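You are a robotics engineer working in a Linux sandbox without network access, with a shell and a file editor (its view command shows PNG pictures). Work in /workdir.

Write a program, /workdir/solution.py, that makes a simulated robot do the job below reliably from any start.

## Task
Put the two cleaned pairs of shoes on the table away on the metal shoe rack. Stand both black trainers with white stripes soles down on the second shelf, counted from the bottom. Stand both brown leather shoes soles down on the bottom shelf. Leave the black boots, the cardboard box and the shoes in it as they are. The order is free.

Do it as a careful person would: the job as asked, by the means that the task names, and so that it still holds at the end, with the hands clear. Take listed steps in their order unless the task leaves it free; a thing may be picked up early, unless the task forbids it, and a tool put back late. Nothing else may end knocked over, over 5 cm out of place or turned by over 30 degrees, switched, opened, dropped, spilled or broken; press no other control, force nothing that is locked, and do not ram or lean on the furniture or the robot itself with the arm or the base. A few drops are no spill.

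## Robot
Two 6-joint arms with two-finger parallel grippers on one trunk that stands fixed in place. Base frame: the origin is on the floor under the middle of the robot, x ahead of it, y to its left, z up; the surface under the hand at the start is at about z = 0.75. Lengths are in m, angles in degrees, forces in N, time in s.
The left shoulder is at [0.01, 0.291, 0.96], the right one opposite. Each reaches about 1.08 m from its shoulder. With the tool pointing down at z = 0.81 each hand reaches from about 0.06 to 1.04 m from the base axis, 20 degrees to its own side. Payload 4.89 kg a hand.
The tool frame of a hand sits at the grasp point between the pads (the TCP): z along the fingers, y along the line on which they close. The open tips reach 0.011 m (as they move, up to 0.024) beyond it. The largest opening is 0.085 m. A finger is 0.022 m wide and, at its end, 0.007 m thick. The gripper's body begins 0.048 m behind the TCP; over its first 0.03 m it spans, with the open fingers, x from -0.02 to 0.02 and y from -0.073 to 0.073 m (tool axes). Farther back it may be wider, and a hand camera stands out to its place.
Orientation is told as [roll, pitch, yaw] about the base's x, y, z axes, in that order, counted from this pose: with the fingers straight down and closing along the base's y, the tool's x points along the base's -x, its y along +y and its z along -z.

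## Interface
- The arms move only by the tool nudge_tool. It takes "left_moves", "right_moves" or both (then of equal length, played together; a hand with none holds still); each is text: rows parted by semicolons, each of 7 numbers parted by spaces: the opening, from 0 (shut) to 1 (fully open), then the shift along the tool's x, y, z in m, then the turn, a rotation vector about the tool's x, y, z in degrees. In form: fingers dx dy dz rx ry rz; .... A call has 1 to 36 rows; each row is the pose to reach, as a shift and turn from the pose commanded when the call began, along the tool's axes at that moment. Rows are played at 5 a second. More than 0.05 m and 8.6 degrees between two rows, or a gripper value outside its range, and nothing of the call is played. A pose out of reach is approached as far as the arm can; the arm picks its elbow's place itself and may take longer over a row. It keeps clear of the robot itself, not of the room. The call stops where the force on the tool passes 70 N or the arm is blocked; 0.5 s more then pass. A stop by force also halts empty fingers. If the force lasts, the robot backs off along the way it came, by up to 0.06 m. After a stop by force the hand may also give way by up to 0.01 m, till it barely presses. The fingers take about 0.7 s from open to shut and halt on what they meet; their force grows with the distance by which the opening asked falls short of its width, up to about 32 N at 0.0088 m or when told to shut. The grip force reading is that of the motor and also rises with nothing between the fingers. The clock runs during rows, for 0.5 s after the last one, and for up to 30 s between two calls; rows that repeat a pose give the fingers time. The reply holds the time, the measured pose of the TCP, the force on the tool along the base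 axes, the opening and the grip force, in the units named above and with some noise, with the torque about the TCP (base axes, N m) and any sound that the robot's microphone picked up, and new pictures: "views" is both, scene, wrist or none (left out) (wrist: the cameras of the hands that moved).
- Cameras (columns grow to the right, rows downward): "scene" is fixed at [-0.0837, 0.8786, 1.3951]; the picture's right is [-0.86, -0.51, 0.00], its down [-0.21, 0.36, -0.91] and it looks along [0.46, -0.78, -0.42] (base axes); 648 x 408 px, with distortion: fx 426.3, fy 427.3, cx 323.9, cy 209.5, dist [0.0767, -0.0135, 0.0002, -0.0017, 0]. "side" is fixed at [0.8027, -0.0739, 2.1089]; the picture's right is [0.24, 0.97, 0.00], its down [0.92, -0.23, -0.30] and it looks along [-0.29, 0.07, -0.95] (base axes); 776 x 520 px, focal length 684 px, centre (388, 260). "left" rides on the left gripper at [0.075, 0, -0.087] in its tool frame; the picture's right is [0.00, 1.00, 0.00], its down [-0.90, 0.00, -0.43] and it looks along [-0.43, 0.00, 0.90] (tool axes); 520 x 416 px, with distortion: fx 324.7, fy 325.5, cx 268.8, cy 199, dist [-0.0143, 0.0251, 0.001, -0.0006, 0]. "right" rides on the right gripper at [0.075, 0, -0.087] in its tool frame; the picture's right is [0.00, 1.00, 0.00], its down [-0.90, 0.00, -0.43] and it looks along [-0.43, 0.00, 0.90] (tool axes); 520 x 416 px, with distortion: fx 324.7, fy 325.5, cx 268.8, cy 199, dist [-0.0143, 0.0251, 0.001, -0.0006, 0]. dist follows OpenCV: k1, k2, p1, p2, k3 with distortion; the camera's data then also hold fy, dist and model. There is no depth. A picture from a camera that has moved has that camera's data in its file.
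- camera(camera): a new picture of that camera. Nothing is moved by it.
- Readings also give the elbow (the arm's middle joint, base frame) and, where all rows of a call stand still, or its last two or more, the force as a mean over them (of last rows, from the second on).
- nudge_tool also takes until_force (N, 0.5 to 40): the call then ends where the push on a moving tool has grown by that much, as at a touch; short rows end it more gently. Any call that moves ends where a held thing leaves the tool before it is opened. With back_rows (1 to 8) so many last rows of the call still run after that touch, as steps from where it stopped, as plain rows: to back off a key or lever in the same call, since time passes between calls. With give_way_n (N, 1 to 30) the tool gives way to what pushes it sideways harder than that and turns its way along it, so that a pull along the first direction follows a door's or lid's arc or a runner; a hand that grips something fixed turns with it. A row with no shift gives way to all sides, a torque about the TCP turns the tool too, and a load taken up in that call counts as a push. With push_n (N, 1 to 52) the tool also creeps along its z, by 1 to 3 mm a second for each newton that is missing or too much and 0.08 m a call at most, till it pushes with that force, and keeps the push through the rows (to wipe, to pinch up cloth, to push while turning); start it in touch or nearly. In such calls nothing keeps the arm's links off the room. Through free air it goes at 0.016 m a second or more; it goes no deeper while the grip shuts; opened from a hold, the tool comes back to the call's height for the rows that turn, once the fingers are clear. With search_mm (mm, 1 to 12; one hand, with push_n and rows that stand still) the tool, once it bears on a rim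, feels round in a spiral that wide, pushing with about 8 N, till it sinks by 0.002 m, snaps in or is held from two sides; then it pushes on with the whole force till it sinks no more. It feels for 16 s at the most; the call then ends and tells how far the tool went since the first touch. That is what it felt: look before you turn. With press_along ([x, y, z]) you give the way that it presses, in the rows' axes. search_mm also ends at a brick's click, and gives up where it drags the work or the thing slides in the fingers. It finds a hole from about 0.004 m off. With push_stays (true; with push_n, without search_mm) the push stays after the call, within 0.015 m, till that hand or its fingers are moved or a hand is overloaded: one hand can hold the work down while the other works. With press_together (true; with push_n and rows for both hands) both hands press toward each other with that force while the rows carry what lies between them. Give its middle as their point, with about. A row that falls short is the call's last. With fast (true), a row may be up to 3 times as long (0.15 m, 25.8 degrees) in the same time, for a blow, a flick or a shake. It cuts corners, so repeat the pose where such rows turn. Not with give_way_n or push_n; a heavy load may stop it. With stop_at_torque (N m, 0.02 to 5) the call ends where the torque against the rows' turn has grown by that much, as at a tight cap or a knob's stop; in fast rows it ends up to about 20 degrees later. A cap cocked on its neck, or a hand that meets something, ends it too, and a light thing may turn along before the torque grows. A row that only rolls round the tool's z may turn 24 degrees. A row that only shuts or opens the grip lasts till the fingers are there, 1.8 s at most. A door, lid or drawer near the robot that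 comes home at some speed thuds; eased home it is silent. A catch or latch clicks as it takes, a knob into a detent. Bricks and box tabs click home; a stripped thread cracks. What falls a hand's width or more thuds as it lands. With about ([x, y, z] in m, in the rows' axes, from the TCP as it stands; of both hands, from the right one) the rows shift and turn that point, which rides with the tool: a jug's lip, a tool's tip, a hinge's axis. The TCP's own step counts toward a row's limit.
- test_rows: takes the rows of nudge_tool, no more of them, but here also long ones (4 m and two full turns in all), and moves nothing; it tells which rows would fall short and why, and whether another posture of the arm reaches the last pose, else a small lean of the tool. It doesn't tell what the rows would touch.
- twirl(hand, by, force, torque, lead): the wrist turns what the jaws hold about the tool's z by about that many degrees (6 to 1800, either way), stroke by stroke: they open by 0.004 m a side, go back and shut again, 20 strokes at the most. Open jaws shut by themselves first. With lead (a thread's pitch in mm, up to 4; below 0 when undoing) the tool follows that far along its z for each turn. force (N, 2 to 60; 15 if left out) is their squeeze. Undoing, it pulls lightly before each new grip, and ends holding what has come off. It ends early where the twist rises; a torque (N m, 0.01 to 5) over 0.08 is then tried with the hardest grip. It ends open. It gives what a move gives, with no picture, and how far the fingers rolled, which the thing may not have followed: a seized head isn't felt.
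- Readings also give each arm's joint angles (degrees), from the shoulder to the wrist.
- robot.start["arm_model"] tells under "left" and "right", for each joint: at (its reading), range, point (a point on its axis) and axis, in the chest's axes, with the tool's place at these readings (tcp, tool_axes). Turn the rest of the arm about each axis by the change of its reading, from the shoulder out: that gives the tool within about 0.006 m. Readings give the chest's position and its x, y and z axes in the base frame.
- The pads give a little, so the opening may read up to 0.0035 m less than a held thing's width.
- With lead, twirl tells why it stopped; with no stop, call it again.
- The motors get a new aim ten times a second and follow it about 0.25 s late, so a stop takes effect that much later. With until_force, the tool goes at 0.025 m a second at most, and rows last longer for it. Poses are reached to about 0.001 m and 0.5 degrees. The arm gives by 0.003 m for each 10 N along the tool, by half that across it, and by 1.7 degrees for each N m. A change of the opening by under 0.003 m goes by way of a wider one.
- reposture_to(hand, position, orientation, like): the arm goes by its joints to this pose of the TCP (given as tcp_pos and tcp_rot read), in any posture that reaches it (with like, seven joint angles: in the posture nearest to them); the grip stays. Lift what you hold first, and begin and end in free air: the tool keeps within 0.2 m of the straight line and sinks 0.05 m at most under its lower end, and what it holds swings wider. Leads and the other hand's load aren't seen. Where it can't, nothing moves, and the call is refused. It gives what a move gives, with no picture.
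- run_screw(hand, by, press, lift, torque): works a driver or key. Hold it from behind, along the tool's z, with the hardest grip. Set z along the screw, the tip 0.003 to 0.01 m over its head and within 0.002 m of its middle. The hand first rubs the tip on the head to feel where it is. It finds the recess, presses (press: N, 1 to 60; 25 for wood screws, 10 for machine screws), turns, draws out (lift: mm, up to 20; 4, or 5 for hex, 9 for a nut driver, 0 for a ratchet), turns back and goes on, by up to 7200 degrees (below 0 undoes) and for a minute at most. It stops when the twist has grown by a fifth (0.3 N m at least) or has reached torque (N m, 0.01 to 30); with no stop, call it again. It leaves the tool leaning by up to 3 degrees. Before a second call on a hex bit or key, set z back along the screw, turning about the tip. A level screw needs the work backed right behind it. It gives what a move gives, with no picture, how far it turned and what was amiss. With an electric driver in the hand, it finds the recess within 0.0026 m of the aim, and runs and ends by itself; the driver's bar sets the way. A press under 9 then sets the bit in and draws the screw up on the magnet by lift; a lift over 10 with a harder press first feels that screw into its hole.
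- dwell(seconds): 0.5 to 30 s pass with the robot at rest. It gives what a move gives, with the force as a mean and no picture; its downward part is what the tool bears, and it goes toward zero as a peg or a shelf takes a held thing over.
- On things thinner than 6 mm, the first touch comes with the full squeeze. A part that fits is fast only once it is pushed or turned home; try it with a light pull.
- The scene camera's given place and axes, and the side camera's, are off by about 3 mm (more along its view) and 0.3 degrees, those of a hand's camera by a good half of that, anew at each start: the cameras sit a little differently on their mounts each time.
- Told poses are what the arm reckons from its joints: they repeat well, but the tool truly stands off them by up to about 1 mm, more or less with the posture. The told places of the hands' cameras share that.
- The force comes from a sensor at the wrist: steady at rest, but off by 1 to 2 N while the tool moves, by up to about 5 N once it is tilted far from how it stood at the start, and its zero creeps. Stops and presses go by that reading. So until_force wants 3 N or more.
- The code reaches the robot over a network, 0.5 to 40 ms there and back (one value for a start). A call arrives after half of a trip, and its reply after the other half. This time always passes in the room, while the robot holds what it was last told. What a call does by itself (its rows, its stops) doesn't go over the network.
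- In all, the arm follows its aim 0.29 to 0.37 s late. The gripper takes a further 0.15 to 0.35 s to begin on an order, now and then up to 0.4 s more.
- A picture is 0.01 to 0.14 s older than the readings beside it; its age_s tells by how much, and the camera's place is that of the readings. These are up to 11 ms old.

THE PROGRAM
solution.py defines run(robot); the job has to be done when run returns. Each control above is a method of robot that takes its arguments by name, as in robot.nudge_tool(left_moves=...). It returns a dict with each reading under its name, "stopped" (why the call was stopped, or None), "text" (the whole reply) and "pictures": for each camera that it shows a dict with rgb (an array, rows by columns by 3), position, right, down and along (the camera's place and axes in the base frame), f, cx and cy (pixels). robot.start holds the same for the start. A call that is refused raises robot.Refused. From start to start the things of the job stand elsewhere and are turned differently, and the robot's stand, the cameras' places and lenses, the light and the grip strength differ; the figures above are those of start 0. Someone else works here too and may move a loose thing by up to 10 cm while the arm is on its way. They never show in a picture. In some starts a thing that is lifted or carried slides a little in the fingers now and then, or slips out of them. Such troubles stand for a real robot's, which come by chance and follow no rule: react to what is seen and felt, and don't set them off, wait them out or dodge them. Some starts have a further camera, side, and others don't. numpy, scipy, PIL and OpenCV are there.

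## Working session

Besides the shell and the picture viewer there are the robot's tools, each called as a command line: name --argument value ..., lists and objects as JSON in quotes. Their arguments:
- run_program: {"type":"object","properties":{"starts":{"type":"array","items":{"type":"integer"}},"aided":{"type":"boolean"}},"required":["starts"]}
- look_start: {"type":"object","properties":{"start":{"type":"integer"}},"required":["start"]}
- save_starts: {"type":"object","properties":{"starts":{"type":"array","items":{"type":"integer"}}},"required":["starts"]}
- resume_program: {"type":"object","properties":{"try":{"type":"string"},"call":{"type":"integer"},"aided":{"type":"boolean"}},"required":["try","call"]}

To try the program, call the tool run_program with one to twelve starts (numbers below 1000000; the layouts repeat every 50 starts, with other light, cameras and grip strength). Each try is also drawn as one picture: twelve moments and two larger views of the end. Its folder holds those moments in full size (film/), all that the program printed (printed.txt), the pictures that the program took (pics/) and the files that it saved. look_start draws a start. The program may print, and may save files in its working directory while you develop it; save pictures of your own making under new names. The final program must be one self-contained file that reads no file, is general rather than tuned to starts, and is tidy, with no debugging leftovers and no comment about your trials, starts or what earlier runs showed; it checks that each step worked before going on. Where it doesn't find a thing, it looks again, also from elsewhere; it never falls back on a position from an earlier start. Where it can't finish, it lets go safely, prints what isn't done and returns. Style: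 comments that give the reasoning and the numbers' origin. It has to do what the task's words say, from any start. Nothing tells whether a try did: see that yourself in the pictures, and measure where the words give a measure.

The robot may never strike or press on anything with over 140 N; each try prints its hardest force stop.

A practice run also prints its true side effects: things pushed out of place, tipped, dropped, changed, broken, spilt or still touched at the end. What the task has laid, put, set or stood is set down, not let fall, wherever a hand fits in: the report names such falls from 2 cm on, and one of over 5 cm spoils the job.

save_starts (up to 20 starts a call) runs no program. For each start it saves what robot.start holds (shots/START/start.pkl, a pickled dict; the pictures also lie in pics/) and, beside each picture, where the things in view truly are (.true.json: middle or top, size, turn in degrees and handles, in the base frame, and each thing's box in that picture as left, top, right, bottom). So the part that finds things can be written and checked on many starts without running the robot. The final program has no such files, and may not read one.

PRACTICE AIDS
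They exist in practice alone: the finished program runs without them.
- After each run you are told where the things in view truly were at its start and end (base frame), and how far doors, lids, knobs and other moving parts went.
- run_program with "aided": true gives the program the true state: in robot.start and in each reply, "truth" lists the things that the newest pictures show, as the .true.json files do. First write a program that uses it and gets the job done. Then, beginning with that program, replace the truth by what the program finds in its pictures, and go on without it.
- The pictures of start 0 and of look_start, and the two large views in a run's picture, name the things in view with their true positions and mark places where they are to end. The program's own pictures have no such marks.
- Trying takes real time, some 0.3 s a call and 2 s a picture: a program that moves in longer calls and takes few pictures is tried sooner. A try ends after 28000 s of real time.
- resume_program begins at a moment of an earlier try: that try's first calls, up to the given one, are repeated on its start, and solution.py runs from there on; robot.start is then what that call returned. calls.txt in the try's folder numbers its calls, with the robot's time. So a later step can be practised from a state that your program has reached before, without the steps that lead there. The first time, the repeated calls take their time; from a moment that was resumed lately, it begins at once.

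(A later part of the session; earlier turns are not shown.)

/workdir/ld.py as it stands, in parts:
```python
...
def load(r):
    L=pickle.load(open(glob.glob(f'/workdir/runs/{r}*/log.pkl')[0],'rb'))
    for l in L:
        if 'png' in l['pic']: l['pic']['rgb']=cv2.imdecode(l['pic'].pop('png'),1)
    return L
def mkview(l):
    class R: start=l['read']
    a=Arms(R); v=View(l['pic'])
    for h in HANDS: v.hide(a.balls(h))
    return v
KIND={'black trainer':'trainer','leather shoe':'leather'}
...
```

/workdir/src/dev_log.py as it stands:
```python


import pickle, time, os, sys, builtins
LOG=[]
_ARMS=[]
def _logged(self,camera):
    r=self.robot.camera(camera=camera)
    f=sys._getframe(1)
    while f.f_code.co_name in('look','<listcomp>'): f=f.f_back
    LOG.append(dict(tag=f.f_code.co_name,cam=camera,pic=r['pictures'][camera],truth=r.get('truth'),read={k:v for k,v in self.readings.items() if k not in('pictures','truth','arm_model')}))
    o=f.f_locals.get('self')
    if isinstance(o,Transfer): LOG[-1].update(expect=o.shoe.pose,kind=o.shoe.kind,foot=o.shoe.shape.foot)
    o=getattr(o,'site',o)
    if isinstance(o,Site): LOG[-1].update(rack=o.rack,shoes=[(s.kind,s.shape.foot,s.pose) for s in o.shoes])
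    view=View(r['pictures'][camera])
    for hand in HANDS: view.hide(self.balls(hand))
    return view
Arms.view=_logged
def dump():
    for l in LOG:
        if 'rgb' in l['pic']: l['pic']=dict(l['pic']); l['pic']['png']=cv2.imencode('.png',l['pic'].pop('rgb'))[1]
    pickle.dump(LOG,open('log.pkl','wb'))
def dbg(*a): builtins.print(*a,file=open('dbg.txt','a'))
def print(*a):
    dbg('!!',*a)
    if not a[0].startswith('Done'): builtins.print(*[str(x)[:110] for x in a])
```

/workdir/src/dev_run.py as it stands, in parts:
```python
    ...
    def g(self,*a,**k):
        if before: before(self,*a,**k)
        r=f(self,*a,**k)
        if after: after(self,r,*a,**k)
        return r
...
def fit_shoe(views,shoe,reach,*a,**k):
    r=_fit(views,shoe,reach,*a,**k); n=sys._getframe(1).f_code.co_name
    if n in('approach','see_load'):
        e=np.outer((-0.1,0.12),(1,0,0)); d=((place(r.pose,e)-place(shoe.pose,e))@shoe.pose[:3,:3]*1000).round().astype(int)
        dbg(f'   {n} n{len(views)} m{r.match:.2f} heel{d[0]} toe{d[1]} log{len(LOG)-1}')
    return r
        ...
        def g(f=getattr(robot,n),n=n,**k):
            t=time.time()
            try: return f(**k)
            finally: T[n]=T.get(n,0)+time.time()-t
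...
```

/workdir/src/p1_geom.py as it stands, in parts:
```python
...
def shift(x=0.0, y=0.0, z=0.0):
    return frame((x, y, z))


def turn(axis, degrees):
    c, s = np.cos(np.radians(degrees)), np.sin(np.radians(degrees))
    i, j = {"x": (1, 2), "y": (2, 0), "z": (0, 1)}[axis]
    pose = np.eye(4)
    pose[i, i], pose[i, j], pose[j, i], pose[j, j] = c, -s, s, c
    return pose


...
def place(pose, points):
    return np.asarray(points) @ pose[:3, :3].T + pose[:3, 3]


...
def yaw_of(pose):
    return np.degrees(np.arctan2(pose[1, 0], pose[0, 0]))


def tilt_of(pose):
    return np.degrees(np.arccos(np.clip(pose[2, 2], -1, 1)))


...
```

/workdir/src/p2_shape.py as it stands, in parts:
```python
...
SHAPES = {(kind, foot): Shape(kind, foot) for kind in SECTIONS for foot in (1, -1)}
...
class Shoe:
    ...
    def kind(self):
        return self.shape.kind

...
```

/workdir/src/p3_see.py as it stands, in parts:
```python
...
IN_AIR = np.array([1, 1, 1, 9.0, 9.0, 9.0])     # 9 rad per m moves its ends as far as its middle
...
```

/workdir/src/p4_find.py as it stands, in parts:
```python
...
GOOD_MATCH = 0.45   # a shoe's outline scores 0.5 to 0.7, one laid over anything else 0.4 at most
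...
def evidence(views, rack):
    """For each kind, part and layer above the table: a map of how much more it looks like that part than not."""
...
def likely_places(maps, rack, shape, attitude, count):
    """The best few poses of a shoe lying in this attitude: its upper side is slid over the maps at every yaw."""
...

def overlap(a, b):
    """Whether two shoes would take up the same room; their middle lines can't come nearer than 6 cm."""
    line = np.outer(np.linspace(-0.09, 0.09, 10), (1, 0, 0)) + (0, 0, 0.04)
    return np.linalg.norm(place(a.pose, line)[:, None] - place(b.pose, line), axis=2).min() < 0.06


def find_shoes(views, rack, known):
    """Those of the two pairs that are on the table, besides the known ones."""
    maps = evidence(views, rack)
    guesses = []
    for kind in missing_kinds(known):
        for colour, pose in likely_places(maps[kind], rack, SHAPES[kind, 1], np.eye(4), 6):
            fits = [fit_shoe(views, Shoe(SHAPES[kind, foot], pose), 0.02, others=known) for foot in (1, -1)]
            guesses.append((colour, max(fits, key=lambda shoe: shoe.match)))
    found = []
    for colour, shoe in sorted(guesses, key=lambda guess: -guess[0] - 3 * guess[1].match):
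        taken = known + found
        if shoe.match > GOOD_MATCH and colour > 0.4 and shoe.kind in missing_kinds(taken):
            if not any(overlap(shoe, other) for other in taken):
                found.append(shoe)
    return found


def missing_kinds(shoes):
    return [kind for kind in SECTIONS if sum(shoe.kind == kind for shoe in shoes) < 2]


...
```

View /workdir/pics/a.png

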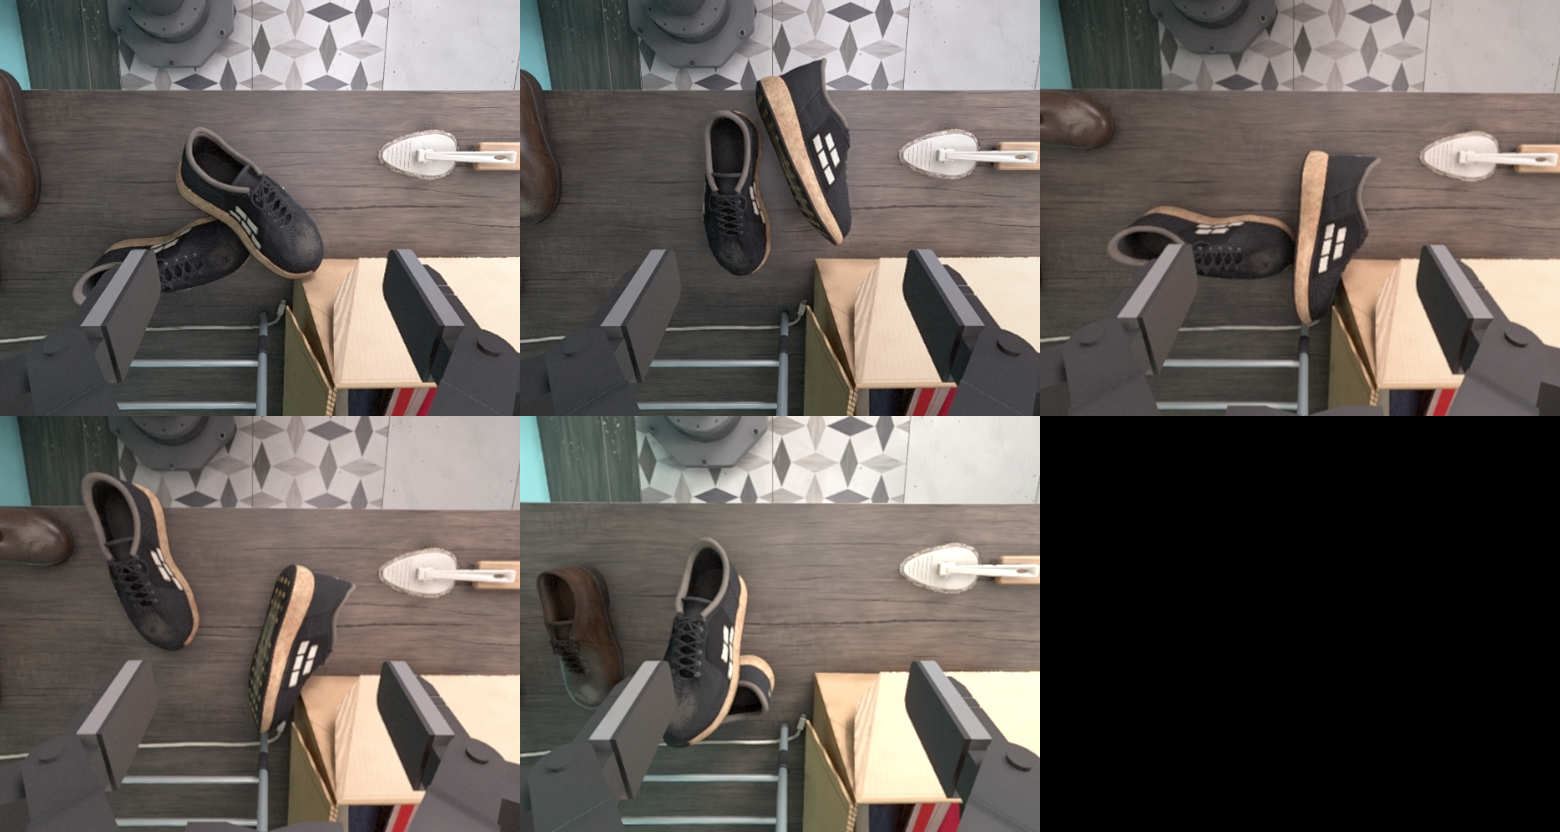

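```bash
cd /workdir
python3 - <<'E'
s=open('/workdir/src/p4_find.py').read()
old=s[s.index("def find_shoes(views, rack, known):"):s.index("def missing_kinds(shoes):")]
new='''def resting(shape, rotation):
    """The shoe turned like this about its middle, with its lowest point on the table."""
    pose = rotation @ shift(z=-shape.height / 2)
    return shift(z=-place(pose, shape.quads)[..., 2].min()) @ pose


# A shoe that has fallen may lie on either side, which is at 103 degrees, or be propped up on another.
FALLEN = [turn("x", 103), turn("x", -103), turn("x", 35), turn("x", -35), turn("y", 22), turn("y", -22)]


def guess_standing(views, rack, maps, kind, others):
    for colour, pose in likely_places(maps[kind], rack, SHAPES[kind, 1], np.eye(4), 5):
        fits = [fit_shoe(views, Shoe(SHAPES[kind, foot], pose), 0.02, others=others) for foot in (1, -1)]
        yield colour, max(fits, key=lambda shoe: shoe.match)


def guess_fallen(views, rack, maps, kind, others):
    for rotation in FALLEN:
        places = likely_places(maps[kind], rack, SHAPES[kind, 1], resting(SHAPES[kind, 1], rotation), 5)
        free = [(colour, pose) for colour, pose in places
                if not any(overlap(Shoe(SHAPES[kind, 1], pose), other, 0.02) for other in others)]
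        for colour, pose in free[:2]:
            shoe = Shoe(SHAPES[kind, 1], pose)
            for reach in (0.04, 0.025):
                shoe = fit_shoe(views, shoe, reach, IN_AIR, others)
            fits = [fit_shoe(views, Shoe(SHAPES[kind, foot], shoe.pose), 0.015, IN_AIR, others) for foot in (1, -1)]
            yield colour, max(fits, key=lambda shoe: shoe.match)


def find_shoes(views, rack, known):
    """Those of the two pairs that are on the table, besides the known ones."""
    maps = evidence(views, rack)
    found = []
    for guess in (guess_standing, guess_fallen, guess_standing):    # a fallen shoe may hide part of a standing one
        guesses = [each for kind in missing_kinds(known + found) for each in guess(views, rack, maps, kind, known + found)]
        for colour, shoe in sorted(guesses, key=lambda each: -each[0] - 5 * each[1].match):
            if shoe.match > GOOD_MATCH and colour > 0.3 and shoe.kind in missing_kinds(known + found):
                if not any(overlap(shoe, other) for other in known + found):
                    found.append(shoe)
    return found


'''
s=s.replace(old,new)
s=s.replace('''def overlap(a, b):
    """Whether two shoes would take up the same room; their middle lines can't come nearer than 6 cm."""''','''def overlap(a, b, least=0.05):
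    """Whether two shoes would take up the same room; their middle lines can't come nearer than 5 cm."""''').replace("axis=2).min() < 0.06","axis=2).min() < least")
open('/workdir/src/p4_find.py','w').write(s)
E
cat > t.py <<'E'
from ld import *
import sys,time
C=[('017_start22',1),('017_start22',2),('017_start22',5),('017_start29',1),('017_start29',2),('017_start29',5),('017_start2/',5),('017_start2/',2)]
for r,n in C[int(sys.argv[1])::2]:
    A=pickle.load(open(f'runs/{r}/log.pkl','rb')); L=[l for l in A if l['tag']=='table_views'][4:][4*n:4*n+4]
    for l in L: l['pic']['rgb']=cv2.imdecode(l['pic']['png'],1)
    tv=[mkview(l) for l in L]; rack=L[0]['rack']; t0=time.time()
    T=list({tuple(t['centre']):t for l in L for t in l['truth'] if t['name'] in KIND}.values())
    F=find_shoes(tv,rack,[]); out=f'{r} {n} {time.time()-t0:.0f}s'
    for s in F:
        t=min(T,key=lambda t:np.linalg.norm(s.middle-t['centre'])); g=fit_shoe(tv,s,.015,IN_AIR,[o for o in F if o is not s])
        out+=f"\n    {s.kind[0]} m{s.match:.2f} d{((s.middle-t['centre'])*1000).round()} yaw{yaw_of(s.pose):.0f}/{t['yaw']} tilt{tilt_of(s.pose):.0f}/{t['tilt']}  free: m{g.match:.2f} tilt{tilt_of(g.pose):.0f}"
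    print(out,flush=True)
E
(timeout 500 python3 t.py 0 > p0.txt & timeout 500 python3 t.py 1 > p1.txt; wait; cat p0.txt p1.txt)
```

```text
017_start22 1 24s
    l m0.64 d[ 0. -1.  0.] yaw-1/0.0 tilt0/0  free: m0.63 tilt0
    l m0.58 d[-0. -0.  0.] yaw-1/0.0 tilt0/0  free: m0.58 tilt2
    t m0.58 d[-2. -1.  3.] yaw102/101.0 tilt0/0  free: m0.63 tilt2
    t m0.66 d[-1.  2.  1.] yaw54/53.0 tilt38/37  free: m0.66 tilt38
017_start22 5 17s
    t m0.68 d[-2. -0.  3.] yaw-1/-1.0 tilt0/0  free: m0.70 tilt1
    l m0.63 d[-1. -0.  0.] yaw5/6.0 tilt0/0  free: m0.62 tilt0
    l m0.57 d[-1. -0.  0.] yaw-1/0.0 tilt0/0  free: m0.57 tilt1
    t m0.67 d[-2.  3. -6.] yaw22/23.0 tilt106/103  free: m0.67 tilt106
017_start29 2 17s
    t m0.66 d[-1. -1.  3.] yaw-19/-19.0 tilt0/0  free: m0.68 tilt1
    l m0.60 d[-1. -1.  0.] yaw-1/0.0 tilt0/0  free: m0.62 tilt2
    l m0.57 d[-2.  0.  0.] yaw90/90.0 tilt0/0  free: m0.59 tilt2
    t m0.57 d[-1.  0. -4.] yaw-16/-15.0 tilt106/103  free: m0.57 tilt107
017_start2/ 5 17s
    l m0.58 d[-2. -0.  0.] yaw2/2.0 tilt0/0  free: m0.58 tilt2
    l m0.59 d[-1. -0.  0.] yaw-0/0.0 tilt0/0  free: m0.61 tilt1
    t m0.63 d[-3. -0.  2.] yaw-10/-9.0 tilt32/32  free: m0.63 tilt32
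    t m0.47 d[ 0. -1. -2.] yaw-73/-78.0 tilt10/0  free: m0.67 tilt6
017_start22 2 20s
    t m0.69 d[-1. -0.  3.] yaw1/2.0 tilt0/0  free: m0.71 tilt1
    l m0.64 d[-0. -1.  0.] yaw-1/0.0 tilt0/0  free: m0.64 tilt0
    l m0.57 d[-0. -0.  0.] yaw-1/0.0 tilt0/0  free: m0.58 tilt1
    t m0.66 d[-3.  2. -5.] yaw31/32.0 tilt106/103  free: m0.66 tilt106
017_start29 1 20s
    t m0.63 d[-2. -1.  3.] yaw79/79.0 tilt0/0  free: m0.65 tilt1
    l m0.59 d[-1. -0.  0.] yaw0/0.0 tilt0/0  free: m0.64 tilt1
    l m0.57 d[-2.  0.  0.] yaw90/90.0 tilt0/0  free: m0.59 tilt3
    t m0.62 d[-2. -1.  1.] yaw-4/-4.0 tilt90/86  free: m0.62 tilt90
017_start29 5 17s
    t m0.65 d[-2. -1.  3.] yaw13/13.0 tilt0/0  free: m0.66 tilt1
    l m0.62 d[-1. -1.  0.] yaw-1/0.0 tilt0/0  free: m0.63 tilt2
    l m0.59 d[-2.  0.  0.] yaw90/90.0 tilt0/0  free: m0.62 tilt2
    t m0.59 d[-0.  0. -3.] yaw-15/-15.0 tilt107/103  free: m0.59 tilt107
017_start2/ 2 6s
    t m0.67 d[-4. -0.  3.] yaw-11/-11.0 tilt0/0  free: m0.67 tilt1
    t m0.63 d[-3.  1.  3.] yaw-77/-78.0 tilt0/0  free: m0.63 tilt1
    l m0.62 d[-2. -1.  0.] yaw-1/0.0 tilt0/0  free: m0.64 tilt1
    l m0.58 d[-2. -1.  0.] yaw-1/0.0 tilt0/0  free: m0.61 tilt1
```

```bash
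cd /workdir && ls && wc -l src/*.py && cat build.sh
```

```text
__pycache__
bak
base.py
build.sh
dbg.py
fit_leather.txt
fit_trainer.txt
ld.py
mont.py
p0.txt
p1.txt
p2_fitted.py
pics
plantest.py
runs
shapefit.py
shapefit2.py
shots
solution.py
src
st.py
start0
summ.py
t.py
t2.py
viz.py
   44 src/dev_aided.py
   25 src/dev_drop.py
   40 src/dev_exp.py
   26 src/dev_log.py
   36 src/dev_run.py
    6 src/dev_survey.py
   78 src/p1_geom.py
  112 src/p2_shape.py
  165 src/p3_see.py
  201 src/p4_find.py
  233 src/p5_room.py
   85 src/p6_drive.py
  199 src/p7_plan.py
  107 src/p8_site.py
  225 src/p9_job.py
 1582 total
#!/bin/bash
cd /workdir
cat src/p[0-9]*.py > solution.py
case $1 in
 final) ;;
 log) cat src/dev_log.py src/dev_run.py >> solution.py;;
 *) cat src/dev_log.py src/dev_run.py src/dev_$1.py >> solution.py;;
esac
python3 -m py_compile solution.py
```

```bash
cd /workdir && cat src/p1_geom.py src/p2_shape.py
```

```text
import itertools
from dataclasses import dataclass

import cv2
import numpy as np
from scipy.interpolate import PchipInterpolator
from scipy.ndimage import gaussian_filter1d, maximum_filter
from scipy.spatial.transform import Rotation

TABLE = 0.75                # height of the table top, given with the robot
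HANDS = ("left", "right")
OTHER = {"left": "right", "right": "left"}


# --------------------------------------------------------------------------
# Poses: 4 x 4 matrices, lengths in m, angles in degrees
# --------------------------------------------------------------------------

def frame(position=(0, 0, 0), rotation=np.eye(3)):
    pose = np.eye(4)
    pose[:3, :3], pose[:3, 3] = rotation, position
    return pose


def shift(x=0.0, y=0.0, z=0.0):
    return frame((x, y, z))


def turn(axis, degrees):
    c, s = np.cos(np.radians(degrees)), np.sin(np.radians(degrees))
    i, j = {"x": (1, 2), "y": (2, 0), "z": (0, 1)}[axis]
    pose = np.eye(4)
    pose[i, i], pose[i, j], pose[j, i], pose[j, j] = c, -s, s, c
    return pose


def standing(x, y, z, yaw):
    return shift(x, y, z) @ turn("z", yaw)


def inverse(pose):
    return frame(-pose[:3, :3].T @ pose[:3, 3], pose[:3, :3].T)


def place(pose, points):
    return np.asarray(points) @ pose[:3, :3].T + pose[:3, 3]


def unit(vectors):
    return vectors / (np.linalg.norm(vectors, axis=-1, keepdims=True) + 1e-12)


def wrap(degrees):
    return (degrees + 180.0) % 360.0 - 180.0


def yaw_of(pose):
    return np.degrees(np.arctan2(pose[1, 0], pose[0, 0]))


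def tilt_of(pose):
    return np.degrees(np.arccos(np.clip(pose[2, 2], -1, 1)))


def gap(a, b):
    """Distance and angle between two poses."""
    cosine = (np.trace(a[:3, :3].T @ b[:3, :3]) - 1) / 2
    return np.linalg.norm(a[:3, 3] - b[:3, 3]), np.degrees(np.arccos(np.clip(cosine, -1, 1)))


FINGERS_DOWN = frame(rotation=np.diag([-1.0, 1.0, -1.0]))


def tool_pose(position, heading=0.0, pitch=0.0, roll=0.0):
    """Fingers down, then swung forward by pitch; the hand camera ends up underneath."""
    return shift(*position) @ turn("z", heading) @ turn("x", roll) @ turn("y", -pitch) @ FINGERS_DOWN


# --------------------------------------------------------------------------
# The two kinds of shoe
# --------------------------------------------------------------------------

# Cross-sections of a left shoe from heel to toe in mm, measured in close-up
# pictures. The shoe's frame lies under its middle, x toward the toe. Columns:
#   the sole:      x, centre line, half width, underside, upper edge
#   the top line:  x, centre line, half width of opening or lacing, height, rise of the tongue
SECTIONS = {
    "trainer": """
        -143   1   0   7  42  -132   2   0 129   0
        -140   1  13   7  42  -132   2   3 126   0
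        -134   1  26   6  43  -128   2  12 119   0
        -123   1  38   3  44  -117   2  20 109   0
        -105   1  43   0  40  -103   1  23 101   0
         -85   1  44   0  39   -85   1  24  95   0
         -52   3  41   0  35   -44   1  19 109   3
         -26   5  40   0  33   -27   1  10 115   0
           0   7  44   0  31     0   0  10 107   0
          45   2  55   0  27    41  -1   8  81   0
          80  -2  54   2  26    75  -2   0  72   0
         110  -5  46  10  29   100  -3   0  67   0
         130  -7  28  16  34   112  -4   0  61   0
         142  -7  15  20  28   118  -4   0  57   0
         146  -7   0  22  25   118  -3   0  55   0""",
    "leather": """
        -133   1   0   1  24  -124   2   0  85   0
        -130   1  12   1  24  -123   2   8  84   0
        -123   1  26   2  23  -121   2  13  82   0
        -115   1  31   0  25  -113   1  18  82   0
        -100   2  35   0  25  -100   1  21  76   0
         -80   3  36   0  25   -80   1  22  73   0
         -52   4  35   0  23   -51   1  20  78   3
         -22   6  34   6  20   -22   1   9  84   0
           0   6  37   7  20     0   2  10  80   0
          47   1  46   6  18    45   0   9  58   0
          75  -2  45   6  17    70  -1   0  54   0
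         100  -5  39   9  16    90  -2   0  47   0
         118  -7  27  12  16   100  -3   0  43   0
         129  -7  12  12  16   105  -3   0  41   0
         132  -7   0  13  16   108  -3   0  39   0""",
}
TONGUE_ROW, LACES_ROW, VAMP_ROW = 6, 7, 9       # where the opening, the collar and the lacing end
COLLAR_THICKNESS = {"trainer": 0.010, "leather": 0.004}

BACKGROUND, UPPER, SOLE, COLLAR, INSIDE, LACING, TREAD = range(7)
# Which parts look lighter than which; parts of equal rank show no dependable edge between them.
TONE = {"trainer": np.array([0, 1, 2, 2, 1, 1, 1]),
        "leather": np.array([0, 3, 3, 3, 1, 2, 3])}


class Shape:
    """Surface of one shoe as quads, each labelled with the part that it belongs to."""

    def __init__(self, kind, foot):
        self.kind, self.foot = kind, foot       # foot: +1 left, -1 right (the mirror image)
        table = np.array(SECTIONS[kind].split(), float).reshape(-1, 10) / 1000
        self.length, self.width, self.height = np.ptp(table[:, 0]), 2 * table[:, 2].max(), table[:, 8].max()
        rows = np.arange(0, len(table) - 0.9, 0.5)
        columns = PchipInterpolator(np.arange(len(table)), table)(rows).T[:, :, None]
        x, centre, half, under, welt, top_x, top_centre, mouth, top, tongue = columns

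        # Half a section: across the tread, up the sole, up the upper along a
        # superellipse, then a lid over the opening, which looks dark from all sides.
        collar = COLLAR_THICKNESS[kind] / (top - welt)
        rise = np.hstack([np.array([0, 0.3, 0.6, 0.8, 1]) * (1 - collar), 1 - collar / 3, np.ones_like(top)])
        foot_x, foot_half = x * (1 - 0.003 / x.max()), half * 0.93      # the sole stands out by 3 mm
        padding = COLLAR_THICKNESS[kind] / np.hypot(foot_x - top_x, foot_half - mouth) * (rows[:, None] < LACES_ROW)
        bulge = np.maximum(np.abs(1 - rise ** 2.4) ** (1 / 2.4), np.minimum(padding, 1) * (rise < 1))
        xs = np.hstack([x, x, x, top_x + (foot_x - top_x) * bulge, top_x, top_x])
        mid = np.hstack([centre, centre, centre, top_centre + (centre - top_centre) * bulge, top_centre, top_centre])
        out = np.hstack([0 * half, 0.97 * half, half, mouth + (foot_half - mouth) * bulge, mouth / 2, 0 * half])
        zs = np.hstack([under, under, welt, welt + rise * (top - welt), top + 0.75 * tongue, top + tongue])
        bands = np.array([TREAD, SOLE, SOLE] + [UPPER] * 4 + [COLLAR] * 2 + [INSIDE] * 2)
        one, other = (np.stack([xs, foot * (mid + side * out), zs], axis=-1) for side in (1, -1))
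        grid = np.hstack([one, other[:, -2::-1]])
        self.quads = np.stack([grid[:-1, :-1], grid[:-1, 1:], grid[1:, 1:], grid[1:, :-1]], axis=2).reshape(-1, 4, 3)
        self.centres = self.quads.mean(axis=1)
        crossed = foot * np.cross(self.quads[:, 2] - self.quads[:, 0], self.quads[:, 3] - self.quads[:, 1])
        self.normals, self.areas = unit(crossed), np.linalg.norm(crossed, axis=1) / 2

        parts = np.tile(np.concatenate([bands, bands[::-1]]), len(rows) - 1)
        row = np.repeat(rows[:-1], 2 * len(bands))
        parts[(parts == COLLAR) & (row >= LACES_ROW)] = UPPER
        parts[(parts == INSIDE) & (row >= TONGUE_ROW)] = LACING
        parts[(parts == LACING) & (row >= VAMP_ROW)] = UPPER
        self.parts = parts
        self.hull = grid[[0, 4, 8, 11, 14, 16, 18, 20, 22, 24, 28]][:, [1, 5, 9, 13, 17, 21]].reshape(-1, 3)
        # Three boxes (lower and upper corner) that hold it: heel and collar, instep, toe.
        points = grid.reshape(-1, 3)
        pieces = [points[(points[:, 0] >= a) & (points[:, 0] <= b)] for a, b in ((-1, 0.01), (0, 0.065), (0.055, 1))]
        self.boxes = np.array([[piece.min(axis=0), piece.max(axis=0)] for piece in pieces])


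SHAPES = {(kind, foot): Shape(kind, foot) for kind in SECTIONS for foot in (1, -1)}


@dataclass(eq=False)
class Shoe:
    shape: Shape
    pose: np.ndarray
    match: float = 0.0      # share of its edges that the pictures bear out, 0 to 1

    @property
    def kind(self):
        return self.shape.kind

    @property
    def middle(self):
        return place(self.pose, (0, 0, self.shape.height / 2))
```

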